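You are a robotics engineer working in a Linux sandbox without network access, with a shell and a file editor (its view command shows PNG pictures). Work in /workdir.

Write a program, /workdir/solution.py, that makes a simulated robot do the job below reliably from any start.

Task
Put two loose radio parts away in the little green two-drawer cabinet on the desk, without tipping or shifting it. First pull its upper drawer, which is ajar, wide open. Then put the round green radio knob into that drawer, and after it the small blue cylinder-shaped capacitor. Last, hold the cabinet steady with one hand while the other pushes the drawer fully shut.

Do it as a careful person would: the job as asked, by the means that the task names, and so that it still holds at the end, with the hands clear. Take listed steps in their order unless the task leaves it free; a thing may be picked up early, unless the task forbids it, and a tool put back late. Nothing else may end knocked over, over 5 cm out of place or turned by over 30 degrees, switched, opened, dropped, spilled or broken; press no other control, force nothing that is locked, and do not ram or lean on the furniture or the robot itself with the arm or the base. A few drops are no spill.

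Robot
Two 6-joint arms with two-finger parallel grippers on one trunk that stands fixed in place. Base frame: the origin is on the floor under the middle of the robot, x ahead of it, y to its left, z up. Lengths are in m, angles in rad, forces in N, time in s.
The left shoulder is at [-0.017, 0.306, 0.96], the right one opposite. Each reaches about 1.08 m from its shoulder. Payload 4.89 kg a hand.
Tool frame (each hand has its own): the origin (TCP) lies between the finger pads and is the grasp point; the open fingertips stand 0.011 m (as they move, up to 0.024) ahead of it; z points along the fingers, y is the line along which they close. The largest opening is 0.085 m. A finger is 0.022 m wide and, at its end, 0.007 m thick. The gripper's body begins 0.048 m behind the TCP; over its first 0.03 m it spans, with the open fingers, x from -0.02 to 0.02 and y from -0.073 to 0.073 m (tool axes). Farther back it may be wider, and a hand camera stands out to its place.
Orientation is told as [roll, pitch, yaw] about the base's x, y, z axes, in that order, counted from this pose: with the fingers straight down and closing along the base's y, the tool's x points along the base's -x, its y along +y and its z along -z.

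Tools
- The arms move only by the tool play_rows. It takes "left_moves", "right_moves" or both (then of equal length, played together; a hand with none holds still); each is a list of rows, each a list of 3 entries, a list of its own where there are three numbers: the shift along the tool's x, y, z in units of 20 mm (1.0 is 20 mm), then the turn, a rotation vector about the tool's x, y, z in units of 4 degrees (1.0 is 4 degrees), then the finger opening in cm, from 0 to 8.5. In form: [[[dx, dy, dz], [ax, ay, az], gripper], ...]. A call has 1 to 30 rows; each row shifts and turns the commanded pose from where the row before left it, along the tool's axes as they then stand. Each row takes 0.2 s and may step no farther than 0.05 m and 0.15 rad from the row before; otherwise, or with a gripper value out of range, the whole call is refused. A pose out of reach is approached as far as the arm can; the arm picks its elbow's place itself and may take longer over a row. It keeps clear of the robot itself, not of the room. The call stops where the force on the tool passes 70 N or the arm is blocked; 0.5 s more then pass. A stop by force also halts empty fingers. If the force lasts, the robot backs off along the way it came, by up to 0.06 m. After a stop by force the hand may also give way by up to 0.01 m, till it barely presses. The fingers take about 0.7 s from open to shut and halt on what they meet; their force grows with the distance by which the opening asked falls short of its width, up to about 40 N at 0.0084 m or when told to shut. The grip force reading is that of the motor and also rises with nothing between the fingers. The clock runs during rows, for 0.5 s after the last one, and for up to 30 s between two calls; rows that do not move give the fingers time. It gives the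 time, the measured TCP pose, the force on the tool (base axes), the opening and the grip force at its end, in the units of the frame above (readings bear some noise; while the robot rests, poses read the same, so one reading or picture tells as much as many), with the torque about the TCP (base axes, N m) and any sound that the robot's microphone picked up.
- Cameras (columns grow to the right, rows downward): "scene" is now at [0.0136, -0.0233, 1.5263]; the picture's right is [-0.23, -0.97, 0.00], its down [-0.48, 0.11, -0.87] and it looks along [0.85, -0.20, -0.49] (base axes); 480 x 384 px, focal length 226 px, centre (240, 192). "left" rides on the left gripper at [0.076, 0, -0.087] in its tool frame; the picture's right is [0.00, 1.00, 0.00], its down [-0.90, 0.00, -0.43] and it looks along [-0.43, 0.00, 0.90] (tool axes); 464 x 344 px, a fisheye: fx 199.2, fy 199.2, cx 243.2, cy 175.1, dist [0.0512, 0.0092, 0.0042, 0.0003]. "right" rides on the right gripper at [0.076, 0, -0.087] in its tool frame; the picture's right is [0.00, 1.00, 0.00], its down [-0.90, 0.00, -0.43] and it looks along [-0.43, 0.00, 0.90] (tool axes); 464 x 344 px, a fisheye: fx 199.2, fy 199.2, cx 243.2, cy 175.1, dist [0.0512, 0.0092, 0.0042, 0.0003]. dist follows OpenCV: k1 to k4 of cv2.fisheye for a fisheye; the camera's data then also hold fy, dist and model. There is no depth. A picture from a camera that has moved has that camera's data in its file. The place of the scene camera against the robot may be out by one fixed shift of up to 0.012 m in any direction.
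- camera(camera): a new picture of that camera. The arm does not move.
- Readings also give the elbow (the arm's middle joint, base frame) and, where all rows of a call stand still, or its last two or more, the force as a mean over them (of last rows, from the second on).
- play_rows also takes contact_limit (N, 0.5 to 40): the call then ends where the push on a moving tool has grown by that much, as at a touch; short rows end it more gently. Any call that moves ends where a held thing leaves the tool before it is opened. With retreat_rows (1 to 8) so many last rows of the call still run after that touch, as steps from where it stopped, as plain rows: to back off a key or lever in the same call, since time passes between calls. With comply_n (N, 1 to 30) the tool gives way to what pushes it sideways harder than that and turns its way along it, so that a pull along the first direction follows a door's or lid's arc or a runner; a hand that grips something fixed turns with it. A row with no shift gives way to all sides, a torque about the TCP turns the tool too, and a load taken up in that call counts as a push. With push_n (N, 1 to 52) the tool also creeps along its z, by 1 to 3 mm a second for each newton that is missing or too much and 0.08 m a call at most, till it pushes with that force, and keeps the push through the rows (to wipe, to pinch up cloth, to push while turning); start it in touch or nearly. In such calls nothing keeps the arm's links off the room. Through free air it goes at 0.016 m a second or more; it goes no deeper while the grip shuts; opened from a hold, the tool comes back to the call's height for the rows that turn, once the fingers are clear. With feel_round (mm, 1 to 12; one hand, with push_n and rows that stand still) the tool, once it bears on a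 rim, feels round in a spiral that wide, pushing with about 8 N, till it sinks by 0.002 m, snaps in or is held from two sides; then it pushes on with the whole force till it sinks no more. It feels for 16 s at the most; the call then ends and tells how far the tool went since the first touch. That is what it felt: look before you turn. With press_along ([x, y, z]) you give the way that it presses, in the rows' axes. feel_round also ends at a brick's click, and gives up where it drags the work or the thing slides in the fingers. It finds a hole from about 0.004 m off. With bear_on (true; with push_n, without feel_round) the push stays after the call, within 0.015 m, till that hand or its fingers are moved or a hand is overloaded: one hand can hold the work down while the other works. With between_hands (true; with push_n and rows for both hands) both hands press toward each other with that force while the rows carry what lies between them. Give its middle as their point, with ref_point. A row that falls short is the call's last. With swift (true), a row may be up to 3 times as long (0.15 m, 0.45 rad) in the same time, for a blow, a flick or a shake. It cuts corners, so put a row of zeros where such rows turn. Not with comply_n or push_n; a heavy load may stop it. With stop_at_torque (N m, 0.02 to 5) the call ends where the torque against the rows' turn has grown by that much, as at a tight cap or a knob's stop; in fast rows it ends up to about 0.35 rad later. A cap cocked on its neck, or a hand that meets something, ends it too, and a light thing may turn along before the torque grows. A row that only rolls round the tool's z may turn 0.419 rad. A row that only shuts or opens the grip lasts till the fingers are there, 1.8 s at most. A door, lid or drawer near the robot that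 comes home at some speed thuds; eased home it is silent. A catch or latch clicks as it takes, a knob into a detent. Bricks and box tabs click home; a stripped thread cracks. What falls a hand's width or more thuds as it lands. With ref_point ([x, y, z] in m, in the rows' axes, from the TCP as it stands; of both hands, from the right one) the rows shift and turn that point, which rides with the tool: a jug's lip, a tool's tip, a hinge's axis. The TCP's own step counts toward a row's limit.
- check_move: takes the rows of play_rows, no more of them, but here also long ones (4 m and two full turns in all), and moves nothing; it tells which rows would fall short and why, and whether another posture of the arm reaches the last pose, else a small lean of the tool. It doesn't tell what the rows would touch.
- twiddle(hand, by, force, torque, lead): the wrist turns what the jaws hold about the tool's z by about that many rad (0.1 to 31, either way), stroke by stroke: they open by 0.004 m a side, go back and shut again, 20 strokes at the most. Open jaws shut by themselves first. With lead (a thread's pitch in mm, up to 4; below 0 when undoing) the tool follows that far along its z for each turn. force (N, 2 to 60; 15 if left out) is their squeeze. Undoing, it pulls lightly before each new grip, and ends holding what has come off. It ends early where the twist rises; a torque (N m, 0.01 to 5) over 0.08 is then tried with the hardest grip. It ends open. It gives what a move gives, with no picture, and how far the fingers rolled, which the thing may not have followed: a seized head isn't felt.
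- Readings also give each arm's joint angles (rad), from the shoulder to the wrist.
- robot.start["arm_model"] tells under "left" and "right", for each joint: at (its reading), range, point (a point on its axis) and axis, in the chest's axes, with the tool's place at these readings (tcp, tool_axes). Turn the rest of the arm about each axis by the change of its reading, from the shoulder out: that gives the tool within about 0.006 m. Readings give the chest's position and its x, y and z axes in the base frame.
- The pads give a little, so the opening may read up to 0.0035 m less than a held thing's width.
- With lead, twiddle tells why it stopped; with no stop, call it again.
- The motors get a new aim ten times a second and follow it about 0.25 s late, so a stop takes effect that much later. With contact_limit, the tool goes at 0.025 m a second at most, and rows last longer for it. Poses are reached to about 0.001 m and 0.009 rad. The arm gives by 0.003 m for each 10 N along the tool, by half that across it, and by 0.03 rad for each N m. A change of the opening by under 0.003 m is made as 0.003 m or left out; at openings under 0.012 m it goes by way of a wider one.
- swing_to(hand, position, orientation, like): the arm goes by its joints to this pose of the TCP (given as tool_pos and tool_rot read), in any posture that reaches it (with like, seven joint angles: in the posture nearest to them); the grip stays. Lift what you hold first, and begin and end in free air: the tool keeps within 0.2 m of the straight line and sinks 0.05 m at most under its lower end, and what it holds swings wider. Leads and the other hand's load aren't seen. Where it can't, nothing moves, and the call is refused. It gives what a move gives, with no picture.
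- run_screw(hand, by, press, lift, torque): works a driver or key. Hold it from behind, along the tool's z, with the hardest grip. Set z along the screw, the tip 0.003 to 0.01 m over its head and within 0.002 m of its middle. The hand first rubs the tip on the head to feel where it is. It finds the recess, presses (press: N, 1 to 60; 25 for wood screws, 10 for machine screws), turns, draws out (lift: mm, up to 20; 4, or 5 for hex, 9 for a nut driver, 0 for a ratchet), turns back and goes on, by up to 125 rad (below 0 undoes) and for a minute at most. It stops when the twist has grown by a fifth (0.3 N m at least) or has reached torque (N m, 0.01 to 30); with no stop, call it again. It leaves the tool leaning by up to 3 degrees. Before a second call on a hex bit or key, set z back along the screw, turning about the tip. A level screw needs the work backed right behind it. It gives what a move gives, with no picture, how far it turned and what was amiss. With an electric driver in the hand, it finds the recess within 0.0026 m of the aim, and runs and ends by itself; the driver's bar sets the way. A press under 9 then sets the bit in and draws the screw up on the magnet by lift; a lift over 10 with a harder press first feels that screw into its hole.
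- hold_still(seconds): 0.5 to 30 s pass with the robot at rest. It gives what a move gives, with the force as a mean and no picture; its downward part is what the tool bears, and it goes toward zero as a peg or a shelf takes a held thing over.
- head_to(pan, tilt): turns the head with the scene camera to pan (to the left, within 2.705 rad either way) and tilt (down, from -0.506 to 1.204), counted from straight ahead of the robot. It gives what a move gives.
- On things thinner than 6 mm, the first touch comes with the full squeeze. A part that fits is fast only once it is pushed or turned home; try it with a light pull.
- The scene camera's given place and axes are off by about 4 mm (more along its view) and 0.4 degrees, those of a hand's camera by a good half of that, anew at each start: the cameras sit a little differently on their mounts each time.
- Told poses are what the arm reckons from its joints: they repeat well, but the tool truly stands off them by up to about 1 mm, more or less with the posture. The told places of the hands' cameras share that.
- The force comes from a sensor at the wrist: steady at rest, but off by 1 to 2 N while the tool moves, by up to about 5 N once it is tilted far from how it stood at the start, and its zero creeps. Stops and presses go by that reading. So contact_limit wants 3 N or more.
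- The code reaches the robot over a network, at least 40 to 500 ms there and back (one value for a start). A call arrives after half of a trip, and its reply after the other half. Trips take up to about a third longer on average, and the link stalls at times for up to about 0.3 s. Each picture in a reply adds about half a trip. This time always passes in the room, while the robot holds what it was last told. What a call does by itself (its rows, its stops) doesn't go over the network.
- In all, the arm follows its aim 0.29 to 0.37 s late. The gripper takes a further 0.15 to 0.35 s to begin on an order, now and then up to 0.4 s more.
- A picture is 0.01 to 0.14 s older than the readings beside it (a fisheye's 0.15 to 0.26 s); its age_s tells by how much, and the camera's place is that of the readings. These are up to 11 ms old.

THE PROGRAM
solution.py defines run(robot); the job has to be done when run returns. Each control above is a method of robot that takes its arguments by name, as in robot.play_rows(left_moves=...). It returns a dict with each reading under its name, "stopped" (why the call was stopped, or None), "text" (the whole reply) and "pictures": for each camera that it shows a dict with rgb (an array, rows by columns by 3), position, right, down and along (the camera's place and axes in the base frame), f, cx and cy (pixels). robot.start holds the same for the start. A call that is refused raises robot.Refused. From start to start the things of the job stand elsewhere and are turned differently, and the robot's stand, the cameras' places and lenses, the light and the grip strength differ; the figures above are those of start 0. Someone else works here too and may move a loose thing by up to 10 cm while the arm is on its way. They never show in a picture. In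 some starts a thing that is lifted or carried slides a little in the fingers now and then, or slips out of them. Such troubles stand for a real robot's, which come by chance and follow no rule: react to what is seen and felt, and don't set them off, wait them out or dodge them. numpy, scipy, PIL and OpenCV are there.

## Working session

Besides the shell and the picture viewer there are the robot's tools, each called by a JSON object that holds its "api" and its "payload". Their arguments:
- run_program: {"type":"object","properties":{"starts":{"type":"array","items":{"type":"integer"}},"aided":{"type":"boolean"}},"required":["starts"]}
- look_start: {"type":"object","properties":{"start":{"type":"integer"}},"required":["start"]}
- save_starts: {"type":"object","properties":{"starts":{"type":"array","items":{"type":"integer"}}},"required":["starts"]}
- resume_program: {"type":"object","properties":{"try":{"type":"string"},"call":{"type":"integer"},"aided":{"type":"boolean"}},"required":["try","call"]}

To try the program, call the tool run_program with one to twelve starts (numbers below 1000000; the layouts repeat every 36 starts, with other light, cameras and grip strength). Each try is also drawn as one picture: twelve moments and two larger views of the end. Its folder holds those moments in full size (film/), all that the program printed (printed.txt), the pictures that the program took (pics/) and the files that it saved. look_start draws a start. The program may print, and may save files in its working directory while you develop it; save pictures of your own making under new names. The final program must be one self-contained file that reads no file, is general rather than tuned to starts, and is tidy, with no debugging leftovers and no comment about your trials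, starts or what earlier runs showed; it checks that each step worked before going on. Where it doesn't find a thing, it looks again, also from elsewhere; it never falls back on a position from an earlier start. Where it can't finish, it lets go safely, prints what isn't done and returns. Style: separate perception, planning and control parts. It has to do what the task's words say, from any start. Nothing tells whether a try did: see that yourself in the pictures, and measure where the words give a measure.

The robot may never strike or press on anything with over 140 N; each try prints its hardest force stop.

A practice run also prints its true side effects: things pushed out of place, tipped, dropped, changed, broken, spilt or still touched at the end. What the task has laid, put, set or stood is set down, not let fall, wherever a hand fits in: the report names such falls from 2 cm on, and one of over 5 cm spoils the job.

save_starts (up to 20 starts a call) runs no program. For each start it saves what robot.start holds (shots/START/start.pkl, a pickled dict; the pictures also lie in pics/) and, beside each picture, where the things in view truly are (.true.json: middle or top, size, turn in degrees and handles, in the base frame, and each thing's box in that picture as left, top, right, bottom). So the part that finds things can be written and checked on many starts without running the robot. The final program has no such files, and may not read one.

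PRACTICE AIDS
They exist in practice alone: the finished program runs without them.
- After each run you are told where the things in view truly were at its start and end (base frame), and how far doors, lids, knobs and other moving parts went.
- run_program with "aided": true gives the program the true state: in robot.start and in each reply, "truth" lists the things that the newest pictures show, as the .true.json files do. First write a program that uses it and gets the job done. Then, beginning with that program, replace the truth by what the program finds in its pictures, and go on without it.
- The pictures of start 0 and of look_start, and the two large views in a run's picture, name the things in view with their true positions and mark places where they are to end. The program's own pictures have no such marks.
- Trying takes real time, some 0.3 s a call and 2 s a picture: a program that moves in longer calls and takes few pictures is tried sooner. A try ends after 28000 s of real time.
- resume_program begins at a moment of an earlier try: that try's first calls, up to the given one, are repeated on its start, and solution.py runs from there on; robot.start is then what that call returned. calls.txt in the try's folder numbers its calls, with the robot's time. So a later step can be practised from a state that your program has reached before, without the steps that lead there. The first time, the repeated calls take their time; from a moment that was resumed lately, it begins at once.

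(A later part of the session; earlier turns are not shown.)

```bash
cd /workdir && wc -l src/*.py && cat src/1_base.py
```

```text
   372 src/1_base.py
   442 src/2_perception.py
   522 src/3_planning.py
   174 src/4_control.py
   383 src/5_job.py
    66 src/dev_log.py
  1959 total
"""Put the radio knob and the capacitor away in the upper drawer of the little green cabinet.

Parts: measures, geometry, perception, planning, control, and the job that ties them together.
Lengths are in m, angles in rad, forces in N.
"""
from collections import namedtuple
from contextlib import contextmanager
from copy import copy
from functools import lru_cache
from itertools import combinations, product

import cv2
import numpy as np
from scipy.optimize import least_squares
from scipy.spatial.transform import Rotation

# ======================================================================================
# Measures
# ======================================================================================

HANDS = ("right", "left")
OTHER = {"right": "left", "left": "right"}
UP = np.array([0.0, 0.0, 1.0])
FULLY_OPEN = 0.085
EYE = np.array([0.076, 0.0, -0.087])       # a hand's camera, in the tool's frame
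GAZE = np.array([-0.24, 0.0, 0.97])        # the middle of what it sees past the fingers
DESK_HEIGHT = 0.735

# The desk's frame is found in the pictures: x runs from the front edge to the wall, y to the
# left from the cupboard's inner end, z up from the top. Boxes are (low corner, high corner).
WORK_AREA = np.array([[0.022, -0.62], [0.56, 0.34]])     # the part of the top that is within the arms' reach
KEEP_OUT = np.array([
    [[0.562, -1.50, -0.70], [1.000, 1.500, 2.000]],    # wall
    [[0.515, -1.50, 0.170], [1.000, 1.500, 2.000]],    # its fittings
    [[0.335, 0.072, 0.345], [0.600, 0.900, 2.000]],    # shelves
    [[0.275, -0.42, 0.000], [0.335, -0.355, 0.415]],   # monitor, which stands askew, in three pieces
    [[0.250, -0.53, 0.000], [0.320, -0.420, 0.415]],
    [[0.165, -0.90, 0.000], [0.350, -0.530, 0.415]],
    [[0.418, -0.118, 0.00], [0.515, -0.038, 0.045]],   # paperweight
    [[0.442, -0.275, 0.00], [0.510, -0.118, 0.036]],   # spectacle case
    [[0.425, -0.480, 0.00], [0.515, -0.310, 0.070]],   # tin and oddments
    [[0.408, 0.112, 0.000], [0.522, 0.174, 0.152]],    # carton
    [[0.325, 0.250, 0.000], [0.600, 0.900, 0.040]],    # adding machine and trays
    [[0.420, 0.250, 0.000], [0.600, 0.900, 0.080]],
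    [[0.000, 0.225, 0.000], [0.290, 0.900, 0.022]],    # piles of paper
    [[-0.45, -0.50, -0.70], [-0.200, 0.000, 0.095]],   # back of the chair
])

# The cabinet's frame: x is the way its drawers come out, z up from the desk, origin under its middle.
HALF_LENGTH, HALF_WIDTH, CABINET_TOP = 0.080, 0.060, 0.200
FRONT_INNER, FRONT_OUTER, FRONT_HALF, FRONT_FOOT, FRONT_TOP = 0.082, 0.085, 0.0585, 0.103, 0.195
TRAY_HALF, TRAY_FLOOR, TRAY_RIM = 0.050, 0.111, 0.177
TRAVEL, AJAR = 0.116, 0.025

# A kind of part: its outline as stacked cylinders (radius, foot, top), the width at which it is gripped,
# how far over its foot the fingertips take it when it stands, and how much of its colour a view shows.
Kind = namedtuple("Kind", "name cylinders grip_width tip_height shown_area")
KNOB = Kind("knob", ((0.014, 0.0, 0.005), (0.0095, 0.005, 0.017)), 0.019, 0.0065, 4.5e-4)
CAPACITOR = Kind("capacitor", ((0.009, 0.0, 0.028),), 0.018, 0.010, 2.5e-4)
KINDS = (KNOB, CAPACITOR)


class Trouble(Exception):
    """A step did not work out."""


# ======================================================================================
# Geometry
# ======================================================================================

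def unit(v):
    return v / np.linalg.norm(v, axis=-1, keepdims=True)


def dot(a, b):
    return (a * b).sum(-1)


def level(angle):
    """The horizontal unit vector of a heading."""
    return np.stack([np.cos(angle), np.sin(angle), np.zeros_like(angle)], -1)


def grid(low, high, counts):
    """Evenly spread points that fill a box."""
    return np.array(list(product(*map(np.linspace, low, high, counts))))


def box_edges(box):
    corners = np.array(list(product(*box.T)))
    return [(a, b) for a, b in combinations(corners, 2) if np.count_nonzero(a != b) == 1]


def box_distance(points, boxes):
    """Signed distance from each point to the nearest box."""
    x, y, z = np.moveaxis(points, -1, 0).astype(np.float32, order="C")
    nearest = np.full(x.shape, np.inf, np.float32)
    for low, high in np.float32(boxes):
        a, b, c = (np.maximum(lo - v, v - hi) for v, lo, hi in zip((x, y, z), low, high))
        outside = np.sqrt(np.maximum(a, 0) ** 2 + np.maximum(b, 0) ** 2 + np.maximum(c, 0) ** 2)
        np.minimum(nearest, outside + np.minimum(np.maximum(np.maximum(a, b), c), 0), out=nearest)
    return nearest


def ball_gap(balls, others):
    """The least gap between two sets of balls (centres, radii); the first may be many sets."""
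    a, b = np.float32(balls[0]), np.float32(others[0])
    squares = dot(a, a)[..., None] + dot(b, b)[..., None, :] - 2 * a @ np.swapaxes(b, -1, -2)
    return ((np.sqrt(np.abs(squares)) - np.float32(others[1])).min(-1) - balls[1]).min(-1)


def join_balls(sets):
    return np.concatenate([centres for centres, _ in sets], -2), np.concatenate([radii for _, radii in sets])


def cast(origin, rays, boxes):
    """How far each ray goes until it meets a box (inf for none), and a number for the face it meets."""
    steps = (boxes - origin) / np.where(np.abs(rays) < 1e-9, 1e-9, rays)[:, None, None]
    enter, leave = steps.min(2), steps.max(2).min(2)
    reach = np.where((enter.max(2) < leave) & (leave > 0), enter.max(2), np.inf)
    first, each = reach.argmin(1), np.arange(len(rays))
    distance = reach[each, first]
    return distance, np.where(np.isinf(distance), -1, 3 * first + enter[each, first].argmax(1))


def search(cost, low, high, rng, count=1500, rounds=9):
    """Minimise a cost that rates many trials at once: sample widely, then ever nearer the best."""
    low, high = np.asarray(low, float), np.asarray(high, float)
    trials = rng.uniform(low, high, (count, len(low)))
    costs = cost(trials)
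    for spread in np.geomspace(0.1, 0.004, rounds):
        best = np.argsort(costs)[:max(10, int(count * spread / 4))]
        parents, one, another = trials[rng.choice(best, (3, count // 4))]
        size, blind = rng.uniform(0.1, 1.2, (len(parents), 1)), rng.random((len(parents), 1)) < 0.5
        step = np.where(blind, rng.normal(size=parents.shape) * spread * (high - low), one - another)
        children = np.clip(parents + size * step, low, high)
        trials, costs = np.r_[trials[best], children], np.r_[costs[best], cost(children)]
    return trials[costs.argmin()], costs.min()


class Frame:
    """A frame on the desk's top, turned about the vertical."""

    def __init__(self, x, y, yaw):
        self.origin, self.yaw = np.array([x, y, DESK_HEIGHT]), yaw
        self.axes = np.stack([level(yaw), level(yaw + np.pi / 2), UP], -1)

    def to_base(self, points):
        return self.origin + np.asarray(points) @ self.axes.T

    def to_local(self, points):
        return (points - self.origin) @ self.axes

    def pose(self, point, axes):
        """A tool's pose given in this frame, in the base frame."""
        return Pose(self.to_base(point), self.axes @ axes)


class Cabinet(Frame):
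    """The cabinet's place and how far its upper drawer is out."""

    def __init__(self, x, y, yaw, slide):
        super().__init__(x, y, yaw)
        self.slide, self.outward = slide, self.axes[:, 0]
        self.state = np.array([x, y, yaw, slide])
        end = FRONT_INNER + slide
        self.body = np.array([
            [[-HALF_LENGTH, -HALF_WIDTH, 0], [HALF_LENGTH, HALF_WIDTH, CABINET_TOP]],
            [[HALF_LENGTH, -FRONT_HALF, 0.004], [FRONT_OUTER, FRONT_HALF, 0.097]]])
        self.front = np.array([[[end, -FRONT_HALF, FRONT_FOOT], [FRONT_OUTER + slide, FRONT_HALF, FRONT_TOP]]])
        self.walls = np.array([
            [[0.07, TRAY_HALF, TRAY_FLOOR], [end, TRAY_HALF + 0.002, TRAY_RIM]],
            [[0.07, -TRAY_HALF - 0.002, TRAY_FLOOR], [end, -TRAY_HALF, TRAY_RIM]],
            [[end - 0.003, -TRAY_HALF, TRAY_FLOOR], [end, TRAY_HALF, TRAY_RIM]]])
        self.floor = np.array([[[0.07, -TRAY_HALF - 0.002, 0.107], [end, TRAY_HALF + 0.002, TRAY_FLOOR]]])
        self.handles = np.array([[[FRONT_OUTER + out, -0.007, z - 0.007], [0.104 + out, 0.007, z + 0.007]]
                                 for out, z in ((0, 0.049), (slide, 0.148))])
        self.sheets = np.r_[self.body, self.front, self.walls, self.floor]
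        self.boxes = np.r_[self.sheets, self.handles]
        self.middle = self.to_base([slide / 2, 0, CABINET_TOP])
        self.landmarks = self.to_base(grid([-0.03, -HALF_WIDTH, CABINET_TOP], [end, HALF_WIDTH, CABINET_TOP], (3, 2, 1)))

    def slid(self, slide):
        return Cabinet(*self.state[:3], slide)

    def offset_from(self, other):
        """The most that a corner of the body or the drawer's front differs between two findings."""
        def corners(c):
            return c.to_base(grid([-HALF_LENGTH, -HALF_WIDTH, 0], [FRONT_OUTER + c.slide, HALF_WIDTH, 0], (2, 2, 1)))
        return np.linalg.norm(corners(self) - corners(other), axis=1).max()

    def holds(self, point):
        x, y, z = self.to_local(point)
        return self.slide - 0.06 < x < FRONT_INNER + self.slide and abs(y) < TRAY_HALF and TRAY_FLOOR < z < TRAY_RIM


class Part(namedtuple("Part", "kind centre axis")):
    """A loose part: the middle of its outline and the direction from its foot to its top."""

    @property
    def radius(self):
        return self.kind.cylinders[0][0]

    @property
    def height(self):
        return self.kind.cylinders[-1][2]

    @property
    def bulk(self):
        """Radius of a ball that stands in for it."""
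        return max(self.radius, self.height / 2) + 0.001

    @property
    def upright(self):
        return abs(self.axis[2]) > 0.7

    def depth(self, rise):
        """How far it reaches under its middle when its axis has this upward share."""
        return np.abs(rise) * self.height / 2 + self.radius * np.sqrt(np.clip(1 - rise ** 2, 0, 1))

    @property
    def foot(self):
        return self.centre[2] - self.depth(self.axis[2])


class Pose(namedtuple("Pose", "point axes")):
    """The tool's point and its axes (as columns); either may hold many."""

    def moved(self, shift):
        return Pose(self.point + shift, self.axes)

    def turn(self, direction):
        """A direction given in the tool's frame, in the base frame."""
        return self.axes @ direction

    def carry(self, points):
        """Points given in the tool's frame, in the base frame."""
        return self.point[..., None, :] + points @ np.swapaxes(self.axes, -1, -2)


def orient(yaw, roll, pitch):
    """Tool axes from fingers-down: pitch leans it about the closing line, roll tips that line."""
    return Rotation.from_euler("ZXY", np.stack([yaw, roll, pitch], -1)).as_matrix() * [-1, 1, -1]


def fingertip(opening):
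    """How far ahead of the tool's point the fingertips are; they swing forward as they close."""
    return np.sqrt(0.0575 ** 2 - (opening / 2 - 0.0057) ** 2) - 0.033


Gripper = namedtuple("Gripper", "centres radii side corner blade rough_centres rough_radii")


@lru_cache
def gripper(opening):
    """The hand as balls in the tool's frame. Marked: each ball's finger, tip corners, the fingers' ends."""
    half, tip = opening / 2, fingertip(opening)
    crank = 0.68 - 0.8 * opening / FULLY_OPEN
    inner, outer = (half + 0.0075, tip - 0.0445), (half + 0.0255, tip - 0.051)
    elbow = (0.0306 + 0.0317 * np.cos(crank), -0.083 + 0.0317 * np.sin(crank))
    bars = [((half + 0.0007, tip - 0.0007), (half + 0.0063, tip - 0.0007), 2, (-0.0103, 0.0103), 0.001),
            ((half + 0.0036, tip - 0.0036), (half + 0.0036, tip - 0.034), 6, (-0.0074, 0.0, 0.0074), 0.0037),
            ((half + 0.0080, tip - 0.0120), (half + 0.0090, tip - 0.036), 5, (0.0,), 0.0052),
            (inner, outer, 3, (-0.0075, 0.0075), 0.0065),
            (outer, elbow, 7, (-0.0075, 0.0075), 0.0065),
            (inner, (0.0132, -0.077), 5, (-0.013, 0.013), 0.007),
            (elbow, (0.0306, -0.083), 3, (0.0,), 0.011)]
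    balls = [(x, side * y, z, radius, side, bar)
             for side in (-1, 1) for bar, (start, end, count, across, radius) in enumerate(bars)
             for y, z in np.linspace(start, end, count) for x in across]
    housing = [(0, 0, -0.135, 0.053), (0, 0, -0.160, 0.050), (0.060, 0, -0.103, 0.021), (0.082, 0, -0.100, 0.020)]
    face = [(*ring * level(angle)[:2], z, radius) for count, ring, z, radius in ((24, 0.05, -0.0855, 0.003), (12, 0.032, -0.103, 0.021))
            for angle in np.linspace(0, 2 * np.pi, count, endpoint=False)]
    balls = np.array(balls + [(*ball, 0, len(bars)) for ball in housing + face])
    rough = np.array(housing + [(0, 0, -0.105, 0.055)] + [(0, side * y, z, 0.02) for side in (-1, 1)
                                                          for y, z in ((half, tip - 0.012), inner, outer, elbow)])
    return Gripper(balls[:, :3], balls[:, 3], balls[:, 4], balls[:, 5] == 0, balls[:, 5] <= 2, rough[:, :3], rough[:, 3])


class Arm:
    """Kinematics of one arm, with its lengths taken from the robot's model.

    As a rule its elbow is up and its forearm lies on the outer side of the hand. Turned over, the shoulder
    faces backward and the arm reaches over its own head, which brings the forearm to the inner side.
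    """

    # For either posture: each joint's lowest and highest angle, and how far it should stay inside of them.
    RANGE = np.array([[-1.3, -1.0, 0.0, 0.3, 0.3, -3.0], [1.7, 1.9, 2.7, 3.7, 2.85, 3.0], [0.15] * 6])
    RANGE_OVER = np.array([[-2.96, -1.658, 0.0, 2.4, 0.3, -3.0], [-1.9, -0.7, 2.7, 4.72, 2.85, 3.0], [0.05, 0.025] + [0.15] * 4])
    # The joints on the way from the one posture to the other.
    TURNING_OVER = np.array([[*joints, np.pi / 2, 0.0] for joints in (
        (-0.5, -0.2, 1.3, 1.3), (-1.6, -0.2, 1.0, 1.4), (-2.7, -0.25, 0.9, 2.0), (-2.7, -0.7, 0.9, 3.0), (-2.7, -1.2, 0.9, 4.0))])

    def __init__(self, model, chest):
        points, axes = np.array(model["point"]), np.array(model["axis"])

        def apart(i, j, axis):
            return np.linalg.norm(np.cross(points[j] - points[i], axis))

        self.side, self.base = np.sign(axes[0, 2]), points[0] + chest
        self.upper, self.fore, self.neck = apart(1, 3, axes[1]), apart(3, 4, axes[1]), apart(5, 6, axes[6])
        self.offset = abs((points[5] - points[0]) @ axes[1])
        self.tool = abs((model["tcp"] - points[5]) @ axes[6])

    @staticmethod
    def is_over(joints):
        return joints[..., 0] < -1.6

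    def room(self, joints):
        """How far the joints, but for the elbow, are from their limits, as a share of what is wanted."""
        usual, over = (np.delete(np.minimum(joints - low, high - joints) / wanted, 2, -1).min(-1)
                       for low, high, wanted in (self.RANGE, self.RANGE_OVER))
        return np.where(self.is_over(joints), over, usual)

    def forward(self, joints):
        """The tool's pose, and the links as balls (centres, radii)."""
        pan, lift, bend, nod, turn, spin = np.moveaxis(joints, -1, 0)[..., None]
        out = level(self.side * pan[..., 0])
        inward = self.side * np.cross(UP, out)

        def leaning(angle):
            return np.sin(angle) * out + np.cos(angle) * UP

        elbow = self.base + self.upper * leaning(lift)
        wrist = elbow + self.fore * leaning(lift + bend)
        neck = leaning(lift + bend - nod + np.pi / 2)
        knuckle = wrist + self.offset * inward
        head = knuckle + self.neck * neck
        z = np.cos(turn) * inward - np.sin(turn) * leaning(lift + bend - nod)
        x = -np.cos(spin) * neck - self.side * np.sin(spin) * np.cross(z, neck)
        links = [((self.base + elbow) / 2 + 0.138 * inward, elbow + 0.138 * inward, 5, 0.06),
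                 (elbow, elbow + 0.07 * inward, 2, 0.06), (elbow, wrist, 14, 0.04),
                 (wrist - 0.005 * inward, wrist, 1, 0.065), (wrist + 0.03 * inward, knuckle, 5, 0.042),
                 (knuckle - 0.015 * neck, knuckle, 1, 0.052), (knuckle + 0.02 * neck, head + 0.01 * neck, 4, 0.042),
                 (head - 0.02 * z, head + 0.09 * z, 5, 0.042)]
        centres = np.stack([a + (b - a) * t for a, b, count, _ in links for t in np.linspace(0, 1, count)], -2)
        radii = np.concatenate([np.full(count, radius) for _, _, count, radius in links])
        return Pose(head + self.tool * z, np.stack([x, np.cross(z, x), z], -1)), (centres, radii)

    def inverse(self, pose, over=False):
        """The joints for a pose, and the reach that is left over (below 0: out of reach)."""
        x, z = pose.axes[..., 0], pose.axes[..., 2]
        head = pose.point - self.tool * z - self.base
        swing = np.arcsin(np.clip(self.offset / np.hypot(head[..., 0], head[..., 1]), -1, 1))
        heading = np.arctan2(head[..., 1], head[..., 0]) - self.side * (np.pi - swing if over else swing)
        out = level(heading)
        droop = np.arctan2(-dot(z, out), -z[..., 2]) - 2 * np.pi * over
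        neck = np.cos(droop)[..., None] * out - np.sin(droop)[..., None] * UP
        ahead, above = dot(head - self.neck * neck, out), (head - self.neck * neck)[..., 2]
        span = np.hypot(ahead, above)
        bend = np.arccos(np.clip((span ** 2 - self.upper ** 2 - self.fore ** 2) / (2 * self.upper * self.fore), -1, 1))
        lift = np.arctan2(ahead, above) - np.arctan2(self.fore * np.sin(bend), self.upper + self.fore * np.cos(bend))
        turn = np.arccos(np.clip(dot(z, self.side * np.cross(UP, out)), -1, 1))
        spin = np.arctan2(-self.side * dot(x, np.cross(z, neck)), -dot(x, neck))
        joints = np.stack([self.side * heading, lift, bend, lift + bend - droop, turn, spin], -1)
        return joints, self.upper + self.fore - span

    def hoist(self, joints, spot, height):
        """The tool's pose once the shoulder alone has brought a spot of the tool to a height."""
        offset = self.forward(joints)[0].carry(spot[..., None, :])[..., 0, :] - self.base
        ahead, above = dot(offset, level(self.side * joints[..., 0])), offset[..., 2]
        lift = np.sign(ahead) * np.arccos(np.clip((height - self.base[2]) / np.hypot(ahead, above), -1, 1))
        return self.forward(joints + (lift - np.arctan2(ahead, above))[..., None] * np.eye(6)[1])[0]

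    def balls(self, joints, opening, rough=False):
        """Links and hand together as (centres, radii)."""
        pose, links = self.forward(joints)
        hand = gripper(opening)
        centres, radii = (hand.rough_centres, hand.rough_radii) if rough else (hand.centres, hand.radii)
        return join_balls([links, (pose.carry(centres), radii)])
```

```bash
cd /workdir && cat src/4_control.py
```

```text
# ======================================================================================
# Control
# ======================================================================================

ROW_SHIFT, ROW_TURN, MOST_ROWS = 0.02, np.radians(4), 30
BUMP = 6.0             # a push on the hand that ends a move near things
TOUCH = 3.5            # a push that counts as having touched, in slow moves
HOLD_FORCE = 22.0


def turn_between(a, b):
    return Rotation.from_matrix(a.axes.T @ b.axes).as_rotvec()


class Body:
    """The robot: its latest readings, its cameras, and the moves of one hand at a time."""

    def __init__(self, robot):
        self.robot, self.reading = robot, robot.start
        self.arms = {hand: Arm(robot.start["arm_model"][hand], np.array(robot.start["chest position"])) for hand in HANDS}
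        self.orders = dict.fromkeys(HANDS, FULLY_OPEN)
        self.mounts = {camera: np.zeros(6) for camera in (*HANDS, "scene")}

    def pose(self, hand):
        turn = Rotation.from_euler("xyz", self.reading[f"{hand}_tool_rot"]).as_matrix()
        return Pose(np.array(self.reading[f"{hand}_tool_pos"]), turn * [-1, 1, -1])

    def joints(self, hand):
        return np.delete(self.reading[f"{hand}_joint angles"], 2)

    def width(self, hand):
        return round(float(np.clip(self.reading[f"{hand}_width"], 0, FULLY_OPEN)), 3)

    def force(self, hand):
        return np.array(self.reading.get(f"{hand}_mean force", self.reading[f"{hand}_force"]))

    def balls(self, hand, rough=True):
        return self.arms[hand].balls(self.joints(hand), self.width(hand), rough)

    def view(self, camera, picture=None):
        picture = picture or self.robot.camera(camera=camera)["pictures"][camera]
        return View(picture, join_balls([self.balls(hand, rough=False) for hand in HANDS])).remounted(self.mounts[camera])

    def turn_head(self, pan, tilt):
        self.reading = self.robot.head_to(pan=pan, tilt=tilt)

    def play(self, hand, poses, rest=0, **options):
        """Go through these poses, one row each, then rest for some rows. Gives why it stopped, or None."""
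        poses = [self.pose(hand), *poses]
        poses += poses[-1:] * rest
        rows = [[((b.point - a.point) @ a.axes / ROW_SHIFT).tolist(), (turn_between(a, b) / ROW_TURN).tolist(), 100 * self.orders[hand]]
                for a, b in zip(poses, poses[1:])]
        for first in range(0, len(rows), MOST_ROWS):
            try:
                self.reading = self.robot.play_rows(**{f"{hand}_moves": rows[first:first + MOST_ROWS]}, **options)
            except self.robot.Refused as refusal:
                raise Trouble(f"a move was refused: {refusal}") from None
            if self.reading["stopped"]:
                return self.reading["stopped"]
        return None

    def follow(self, hand, poses):
        """Go along a finely sampled path in free air, speeding up and slowing down gently."""
        steps = [max(np.linalg.norm(b.point - a.point) / 0.035, np.linalg.norm(turn_between(a, b)) / 0.11)
                 for a, b in zip(poses, poses[1:])]
        done = np.cumsum([0, *steps])
        pace = np.minimum(np.bartlett(int(done[-1]) + 6)[1:-1] * (done[-1] + 5) / 6, 1)
        marks = np.searchsorted(done, np.cumsum(pace) / pace.sum() * done[-1]).clip(0, len(poses) - 1)
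        return self.play(hand, [poses[mark] for mark in marks], rest=2)

    def line(self, hand, goal, step=0.02, **options):
        """Go straight to a pose, by about this much in a row."""
        start = self.pose(hand)
        shift, turn = goal.point - start.point, turn_between(start, goal)
        count = int(max(np.linalg.norm(shift) / step, np.linalg.norm(turn) / 0.1)) + 1
        return self.play(hand, [Pose(start.point + share * shift, start.axes @ Rotation.from_rotvec(share * turn).as_matrix())
                                for share in np.linspace(0, 1, count + 1)[1:]], **options)

    def miss(self, hand, goal):
        return np.linalg.norm(goal.point - self.pose(hand).point)

    def trim(self, hand, goal):
        """Take out what is left of an error, and check that the hand is there."""
        if self.miss(hand, goal) > 0.001:
            self.line(hand, goal, rest=2, contact_limit=BUMP)
        if self.miss(hand, goal) > 0.004:
            raise Trouble(f"the {hand} hand did not get to its place")

    def grip(self, hand, opening, rest=5):
        self.orders[hand] = opening
        self.play(hand, [], rest)

    def bear_down(self, hand):
        """Press straight down, and go on doing so until this hand next moves."""
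        self.play(hand, [], 10, push_n=HOLD_FORCE, press_along=(-UP @ self.pose(hand).axes).tolist(), bear_on=True)


class Pilot:
    """Takes the hands along planned ways, and remembers how to get them out again."""

    def __init__(self, body, planner):
        self.body, self.planner = body, planner
        self.rests = {hand: body.joints(hand) for hand in HANDS}
        self.ways_out = {hand: [] for hand in HANDS}
        self.held = dict.fromkeys(HANDS)

    def plan(self, hand, *motions):
        """A plan for this hand with the other one at rest; None if there is no room for it."""
        other = self.body.arms[OTHER[hand]].balls(self.rests[OTHER[hand]], FULLY_OPEN, rough=True)
        plan = self.planner.plan_any(hand, motions, other)
        return plan if plan.margin >= LEAST_MARGIN else None

    def path(self, plan):
        return plan.motion.path(plan.choice, self.planner.world)

    def check_hold(self, hand):
        if self.held[hand] and not 0.008 < self.body.width(hand) < 0.034:
            kind, self.held[hand] = self.held[hand].kind, None
            self.planner.world.lose(kind)
            raise Trouble(f"the {kind.name} is not in the fingers")

    def travel(self, hand, joints, opening=FULLY_OPEN):
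        """Go to these joint angles above the cabinet's top; an empty hand takes the opening on the way."""
        body = self.body
        self.back_out(hand)
        if not self.held[hand]:
            body.orders[hand] = opening
        if np.abs(joints - body.joints(hand)).max() < 0.01:
            return body.grip(hand, body.orders[hand])
        poses = self.planner.route(hand, body.joints(hand), joints, Carry(body.width(hand), self.held[hand]), body.balls(OTHER[hand]))
        if poses is None:
            raise Trouble(f"there is no clear way for the {hand} arm")
        stopped = body.follow(hand, poses)
        if stopped:
            body.grip(hand, body.orders[hand])
        self.check_hold(hand)
        if stopped or body.miss(hand, poses[-1]) > 0.01:
            raise Trouble(f"the {hand} arm was stopped on its way: {stopped}")

    def rest(self, hand):
        if np.abs(self.rests[hand] - self.body.joints(hand)).max() > 0.05:
            self.travel(hand, self.rests[hand])

    def begin(self, *plans):
        """Go to where the plans begin, one hand after the other; the second hand makes way first."""
        self.rest(OTHER[plans[0].hand])
        for plan in plans:
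            self.travel(plan.hand, self.body.arms[plan.hand].inverse(self.path(plan)[0])[0], plan.motion.opening)

    def advance(self, hand, goal, step=0.02, limit=BUMP):
        """Go straight on among things until the goal or a touch. Gives whether something was touched."""
        self.ways_out[hand].append(self.body.pose(hand))
        stopped = self.body.line(hand, goal, step, rest=2, contact_limit=limit)
        if stopped and self.held[hand]:
            self.body.grip(hand, 0.0)
        self.check_hold(hand)
        return bool(stopped)

    def reach(self, hand, goal):
        """Go straight to a goal that should be free."""
        if self.advance(hand, goal):
            raise Trouble(f"the {hand} hand met something on its way in")
        self.body.trim(hand, goal)

    def back_out(self, hand):
        """Go back up the way the hand came."""
        while self.ways_out[hand]:
            goal = self.ways_out[hand].pop()
            if self.body.line(hand, goal, 0.012):
                self.body.grip(hand, self.body.orders[hand])
                self.body.line(hand, goal, 0.012, contact_limit=2 * BUMP)
        self.check_hold(hand)
```

```bash
cd /workdir && cat src/5_job.py
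```

```text
# ======================================================================================
# The job
# ======================================================================================

ATTEMPTS = 8
WIDE_OPEN, SHUT = TRAVEL - 0.012, 0.004


def survey(body, rng):
    """Find the desk and, roughly, the cabinet; look around with the head if the first pictures don't show them."""
    views = [body.view(camera, picture) for camera, picture in body.robot.start["pictures"].items()]
    for pan in (0.0, -0.6, 0.6, -1.2, 1.2, None):
        desk = find_desk(views, rng)
        place = spot_cabinet(views, desk) if desk else None
        if place is not None:
            return World(desk, Cabinet(*place[:2], 0.0, AJAR))
        if pan is not None:
            body.turn_head(pan, 0.6)
            views.append(body.view("scene"))
    raise Trouble("the desk or the cabinet is nowhere to be seen")


class Job:
    """The steps of the task. Each checks its result and raises Trouble if it is to be tried again."""

    def __init__(self, robot):
        self.rng, self.body = np.random.default_rng(0), Body(robot)
        self.world = survey(self.body, self.rng)
        self.planner = Planner(self.body.arms, self.world, self.rng)
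        self.pilot = Pilot(self.body, self.planner)
        self.scout = self.hands_by_nearness(self.world.cabinet.origin)[0]
        self.last_seen = {kind: self.world.desk.to_base([0.2, 0.05, 0]) for kind in KINDS}
        self.drawer_unchecked = False

    def hands_by_nearness(self, point):
        return sorted(HANDS, key=lambda hand: np.linalg.norm(point - self.body.arms[hand].base))

    def loose(self):
        held = [part.kind for part in self.pilot.held.values() if part]
        return [kind for kind in KINDS if kind not in self.world.stored and kind not in held]

    # ---- looking ----

    def look(self, hands, motion):
        for hand in hands:
            plan = self.pilot.plan(hand, motion)
            if plan:
                self.pilot.begin(plan)
                return self.body.view(hand)
        raise Trouble("no hand can look there")

    def measure_cabinet(self, spins=(-0.8, 0.8), mount_spread=(1e-5, 1e-5)):
        """Look at the cabinet from above with the hand turned in several ways, and fit it to all those views."""
        world, views = self.world, []
        for spin in spins * 4:
            view = self.look([self.scout], Look(world.cabinet.middle, spin))
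            found, agreement = locate_cabinet(view, world.cabinet, self.rng)
            if agreement < 0.55:
                continue
            views = [*views, view] if found.offset_from(world.cabinet) < 0.025 else [view]
            world.move_cabinet(found)
            if len(views) >= len(spins):
                found, mount, agreement = fit_cabinet(views[-len(spins):], found, mount_spread)
                if agreement > 0.62:
                    world.move_cabinet(found)
                    self.body.mounts[self.scout] += mount
                    self.drawer_unchecked = False
                    for view in views:
                        world.note(view.remounted(mount), self.loose())
                    return
        raise Trouble("the cabinet cannot be made out")

    def confirm_cabinet(self, hand):
        """Check from where the hand is that the cabinet still stands where it was measured; else measure it anew."""
        before, view = self.world.cabinet, self.body.view(hand)
        start = before if hand == self.scout else settle_cabinet(view, before, self.rng)
        found, _, agreement = fit_cabinet([view], start)
        if agreement > 0.6 and found.slid(before.slide).offset_from(before) < (0.006 if hand == self.scout else 0.015):
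            return True
        self.measure_cabinet()
        if self.world.cabinet.offset_from(before) > 0.004:
            raise Trouble("the cabinet has been moved")
        return False

    def approach(self, *plans):
        """Bring the hands to where their plans at the cabinet begin, and make sure that it has not moved meanwhile."""
        self.pilot.begin(*plans)
        if not self.confirm_cabinet(plans[-1].hand):
            self.pilot.begin(*plans)

    def sight(self, kind, place):
        """Look at a place, from two sides if need be. Gives a view that shows the part there, or None."""
        world, view = self.world, None
        for _ in range(2):
            world.forget(kind)
            view = self.look(self.hands_by_nearness(place), Look(place, earlier=view))
            world.note(view, self.loose())
            if kind in world.parts and np.linalg.norm(world.parts[kind].centre - place) < 0.04:
                self.last_seen[kind] = world.parts[kind].centre
                return view
            if world.trust.get(kind, 0) > 0.6:
                break
        return None

    def search_on(self, kind):
        """Look at the nearest place that has not been seen yet; when there is none, begin anew."""
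        world = self.world
        places = world.unseen_places(kind)
        if not len(places):
            world.lookalikes[kind] = np.zeros((0, 3))
            world.lose(kind)
            return self.measure_cabinet()
        place = places[np.linalg.norm(places - self.last_seen[kind], axis=1).argmin()]
        world.unseen[kind] &= np.linalg.norm(world.places - place, axis=1) > 0.035
        world.note(self.look(self.hands_by_nearness(place), Look(place)), self.loose())

    def find(self, kind):
        """Look at where a part was seen, and search for it if it is not there. Gives a near view of it."""
        world = self.world
        if kind in world.lifted and kind not in world.parts:  # it may have fallen into the drawer
            place = world.cabinet.to_base([FRONT_INNER + world.cabinet.slide / 2, 0, TRAY_FLOOR])
            world.note(self.look(self.hands_by_nearness(place), Look(place)), self.loose())
        for _ in range(20):
            if kind not in world.parts:
                self.search_on(kind)
            elif view := self.sight(kind, world.parts[kind].centre):
                return view
        raise Trouble(f"the {kind.name} is nowhere to be seen")

    def inspect(self, plan, views):
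        """Refit the part that is to be grasped to the newest close view, and to the earlier ones that agree with it."""
        world, expected, view = self.world, plan.motion.part, self.body.view(plan.hand)
        kind = expected.kind
        spots = [place for _, place in spot_parts(view, kind, world.desk, world.cabinet)
                 if np.linalg.norm(place - expected.centre) < 0.02]
        if not spots:
            world.lose(kind)
            world.note(view, self.loose())
            raise Trouble(f"the {kind.name} is no longer where it was")
        views.append(view)
        part, overlap = fit_part(views, kind, spots[0], self.rng)
        if overlap < 0.3:
            world.lookalikes[kind] = np.r_[world.lookalikes[kind], spots[:1]]
            world.lose(kind)
            raise Trouble(f"that is not the {kind.name}")
        world.put(part)
        plan.motion.part = part
        askew = not part.upright and abs(part.axis @ self.body.pose(plan.hand).axes[:, 1]) > 0.3
        if askew or self.planner.rate(plan.hand, plan.motion, plan.choice, self.body.balls(OTHER[plan.hand]))[1] < LEAST_MARGIN / 2:
            raise Trouble(f"the {kind.name} has to be taken another way")

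    # ---- the drawer ----

    def hold_cabinet(self, hold):
        _, over, touch = self.pilot.path(hold)
        self.pilot.reach(hold.hand, over)
        free = self.body.force(hold.hand)
        if not self.pilot.advance(hold.hand, touch.moved(-0.006 * UP), 0.001, TOUCH):
            raise Trouble("the holding hand did not meet the cabinet")
        self.body.bear_down(hold.hand)
        if (self.body.force(hold.hand) - free)[2] < HOLD_FORCE / 3:
            raise Trouble("the holding hand does not bear on the cabinet")

    def ready_pair(self, pair):
        """Bring both hands over their places and have the holding one bear down on the cabinet."""
        hold, work = pair
        self.approach(*sorted(pair, key=lambda plan: plan.hand == self.scout))
        self.hold_cabinet(hold)
        if not self.confirm_cabinet(work.hand):
            self.pilot.begin(*pair)
            self.hold_cabinet(hold)

    def release_pair(self, pair, slide):
        self.world.move_cabinet(self.world.cabinet.slid(slide))
        for plan in pair[::-1]:
            self.pilot.back_out(plan.hand)
        self.measure_cabinet()

    def pull_drawer(self):
        """Pull the drawer wide open, with the other hand steadying the cabinet if it can reach."""
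        pilot, cabinet = self.pilot, self.world.cabinet
        plans = self.planner.plan_pair([Pull()], -0.025)
        if plans:
            self.ready_pair(plans)
        else:
            plans = (pilot.plan(self.scout, Pull()),)
            if plans[0] is None:
                raise Trouble("no hand can get behind the drawer's front")
            self.approach(*plans)
        hand = plans[-1].hand
        above, hook, pulled, free, away = pilot.path(plans[-1])
        self.drawer_unchecked = True
        pilot.reach(hand, between(hook, above, 0.7))
        pilot.reach(hand, hook)
        self.body.line(hand, pulled, 0.003, rest=2, contact_limit=22)
        short = (pulled.point - self.body.pose(hand).point) @ cabinet.outward
        pilot.ways_out[hand] = [pose.moved(-short * cabinet.outward) for pose in (away, free)]
        self.release_pair(plans, max(TRAVEL - 0.003 - short, cabinet.slide))
        if self.world.cabinet.slide < WIDE_OPEN:
            raise Trouble("the drawer is not wide open yet")

    def push_drawer(self, slide):
        """Push the drawer in to this slide while the other hand holds the cabinet. Gives whether it was felt to come home."""
        pilot, body, cabinet = self.pilot, self.body, self.world.cabinet
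        pair = self.planner.plan_pair([Push(opening, slide) for opening in Touch.OPENINGS], 0.025)
        if pair is None:
            raise Trouble("the hands cannot hold the cabinet and push its drawer at once")
        self.ready_pair(pair)
        hand = pair[1].hand
        _, before, home, free, away = pilot.path(pair[1])
        self.drawer_unchecked = True
        pilot.reach(hand, before)
        stopped = body.line(hand, home.moved(0.005 * cabinet.outward), 0.004, rest=2, contact_limit=22)
        if not stopped and slide == 0:
            stopped = body.line(hand, home.moved(-0.011 * cabinet.outward), 0.0005, rest=2, contact_limit=4.5)
        short = (body.pose(hand).point - home.point) @ cabinet.outward
        pilot.ways_out[hand] = [pose.moved(max(short, 0) * cabinet.outward) for pose in (away, free)]
        self.release_pair(pair, np.clip(slide + short, 0, max(cabinet.slide, 0)))
        return bool(stopped) and short < 0.004

    # ---- the parts ----

    def plan_grasps(self, kind, slide):
        """A grasp for each hand that can take the part with the drawer this far out, the best first."""
        with self.world.supposing(slide):
            grasps = [[Grasp(self.world.parts[kind], opening) for opening in Grasp.OPENINGS] for _ in HANDS]
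            plans = [self.pilot.plan(hand, *motions) for hand, motions in zip(HANDS, grasps)]
        return sorted(filter(None, plans), key=lambda plan: plan.cost + 1.5 * (plan.hand != self.scout))

    def plan_last_part(self):
        """Looking ahead: the best way for either hand to stand the capacitor in the open drawer, or None."""
        motion = SetDown(Part(CAPACITOR, 0.02 * UP, -UP))
        with self.world.supposing(max(self.world.cabinet.slide, WIDE_OPEN)):
            return min(filter(None, (self.pilot.plan(hand, motion) for hand in HANDS)), key=lambda plan: plan.cost, default=None)

    def plan_stowing(self, hand, held):
        """A plan to set a held part down in the drawer; the knob leaves room for the capacitor."""
        last = self.plan_last_part() if held.kind is KNOB else None
        return self.pilot.plan(hand, SetDown(held, reserved=last and last.motion.room(self.pilot.path(last)[1])))

    def leads_to_drawer(self, grasp):
        return self.pilot.plan(grasp.hand, SetDown(grasp.motion.held_part(self.pilot.path(grasp)[-1]))) is not None

    def pick_up(self, plan, view):
        pilot, hand, views = self.pilot, plan.hand, [view]
        pilot.begin(plan)
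        _, clear, near, _ = pilot.path(plan)
        pilot.reach(hand, clear)
        pilot.reach(hand, near)
        self.inspect(plan, views)
        _, _, near, take = pilot.path(plan)
        pilot.reach(hand, between(take, near, 0.7))
        if pilot.advance(hand, take, 0.003):
            if self.body.miss(hand, take) > 0.012:
                raise Trouble("the fingers met something on the way down")
            self.body.line(hand, self.body.pose(hand).moved(0.004 * UP))
        self.body.grip(hand, 0.0, 8)
        pilot.held[hand] = plan.motion.held_part(self.body.pose(hand))
        self.world.lose(plan.motion.part.kind)
        pilot.check_hold(hand)
        self.world.lifted.add(plan.motion.part.kind)
        pilot.back_out(hand)

    def set_down(self, plan):
        """Lower the held part until it touches, and let go. Gives where it then is."""
        pilot, body, hand = self.pilot, self.body, plan.hand
        above, down, _ = pilot.path(plan)
        body.trim(hand, above)
        touched = (pilot.advance(hand, between(down, above, 0.011 / (above.point - down.point)[2]), 0.004)
                   or pilot.advance(hand, down.moved(-0.011 * UP), 0.0008, TOUCH))
        if not touched or body.miss(hand, down) > 0.016:
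            self.measure_cabinet()
            raise Trouble("the part did not touch down where it should")
        held, pose, pilot.held[hand] = pilot.held[hand], body.pose(hand), None
        body.grip(hand, body.width(hand) + 0.010, 6)
        pilot.back_out(hand)
        return Part(held.kind, pose.carry(held.centre[None])[0], pose.turn(held.axis))

    def set_aside(self, hand):
        """Put the held part on a free place of the desk that is handy for the hand that best reaches into the drawer."""
        held, last = self.pilot.held[hand], self.plan_last_part()
        places = self.world.free_places(held.kind)
        far = np.maximum(np.linalg.norm(places - self.body.arms[last.hand if last else self.scout].base, axis=1), 0.8)
        for place in places[np.argsort(3 * far + np.linalg.norm(places - self.last_seen[held.kind], axis=1))][:24:3]:
            plan = self.pilot.plan(hand, SetDown(held, place))
            if plan:
                self.pilot.begin(plan)
                return self.world.put(self.set_down(plan))
        raise Trouble(f"there is no free place for the {held.kind.name}")

    def clear_the_way(self):
        """Before the drawer comes out, move such parts aside as could hardly be taken afterwards."""
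        def later(kind):
            return min((plan.cost for plan in self.plan_grasps(kind, TRAVEL)), default=np.inf)

        for kind in self.loose():
            if kind not in self.world.parts or later(kind) > 3:
                view = self.find(kind)
                plans = self.plan_grasps(kind, self.world.cabinet.slide)
                if plans and later(kind) > max(3, plans[0].cost + 2):
                    self.pick_up(plans[0], view)
                    self.set_aside(plans[0].hand)

    # ---- the steps ----

    def study_cabinet(self):
        self.measure_cabinet((-1.9, 0.0, 1.9), (0.0013, 0.003))

    def check_drawer(self):
        if self.drawer_unchecked:
            self.measure_cabinet()

    def open_drawer(self):
        self.check_drawer()
        if self.world.cabinet.slide < WIDE_OPEN:
            self.let_go()
            self.clear_the_way()
            self.pull_drawer()

    def put_away(self, kind):
        world, pilot = self.world, self.pilot
        self.open_drawer()
        if kind in self.loose():
            view = self.find(kind)
            if world.cabinet.holds(world.parts[kind].centre):
                return world.stored.add(kind)
            plans = self.plan_grasps(kind, world.cabinet.slide)
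            if not plans:
                if self.plan_grasps(kind, AJAR):
                    self.push_drawer(AJAR)
                raise Trouble(f"the {kind.name} cannot be taken with the drawer open")
            self.pick_up(next(filter(self.leads_to_drawer, plans[:-1]), plans[-1]), view)
        hand = next(hand for hand in HANDS if pilot.held[hand])
        plan = self.plan_stowing(hand, pilot.held[hand])
        if plan is None:
            self.set_aside(hand)
            raise Trouble(f"the {kind.name} has to be taken anew to get into the drawer")
        self.approach(plan)
        felt = self.set_down(plan)
        if not self.sight(kind, felt.centre) and world.trust.get(kind, 0) < 0.6:
            world.put(felt)
        if not world.cabinet.holds(world.parts[kind].centre):
            raise Trouble(f"the {kind.name} is not in the drawer")
        world.stored.add(kind)

    def shut_drawer(self):
        self.check_drawer()
        if not self.push_drawer(0.0) or self.world.cabinet.slide > SHUT:
            raise Trouble("the drawer is not fully shut yet")

    def let_go(self):
        for hand in HANDS:
            if self.pilot.held[hand]:
                self.set_aside(hand)

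    def withdraw(self):
        for hand in self.rng.permutation(HANDS):
            self.pilot.rest(str(hand))

    def attempt(self, step):
        """Try a step until it works, backing the hands out after each trouble. Gives whether it did."""
        for _ in range(ATTEMPTS):
            try:
                for hand in HANDS:
                    self.pilot.back_out(hand)
                step()
                return True
            except Trouble as trouble:
                print(f"Trying again: {trouble}.")
        return False


def run(robot):
    names = ["measure the cabinet", "open the drawer", "put the knob in", "put the capacitor in", "shut the drawer"]
    try:
        job = Job(robot)
    except Trouble as trouble:
        return print(f"Nothing is done: {trouble}.")
    steps = [job.study_cabinet, job.open_drawer, lambda: job.put_away(KNOB), lambda: job.put_away(CAPACITOR), job.shut_drawer]
    done = next((index for index, step in enumerate(steps) if not job.attempt(step)), len(steps))
    left = names[done:] + [name for name, step in (("set down what is held", job.let_go), ("take the hands clear", job.withdraw))
                           if not job.attempt(step)]
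    print("Not done: " + ", ".join(left) + "." if left else "Done: both parts are in the drawer, and it is shut.")
```

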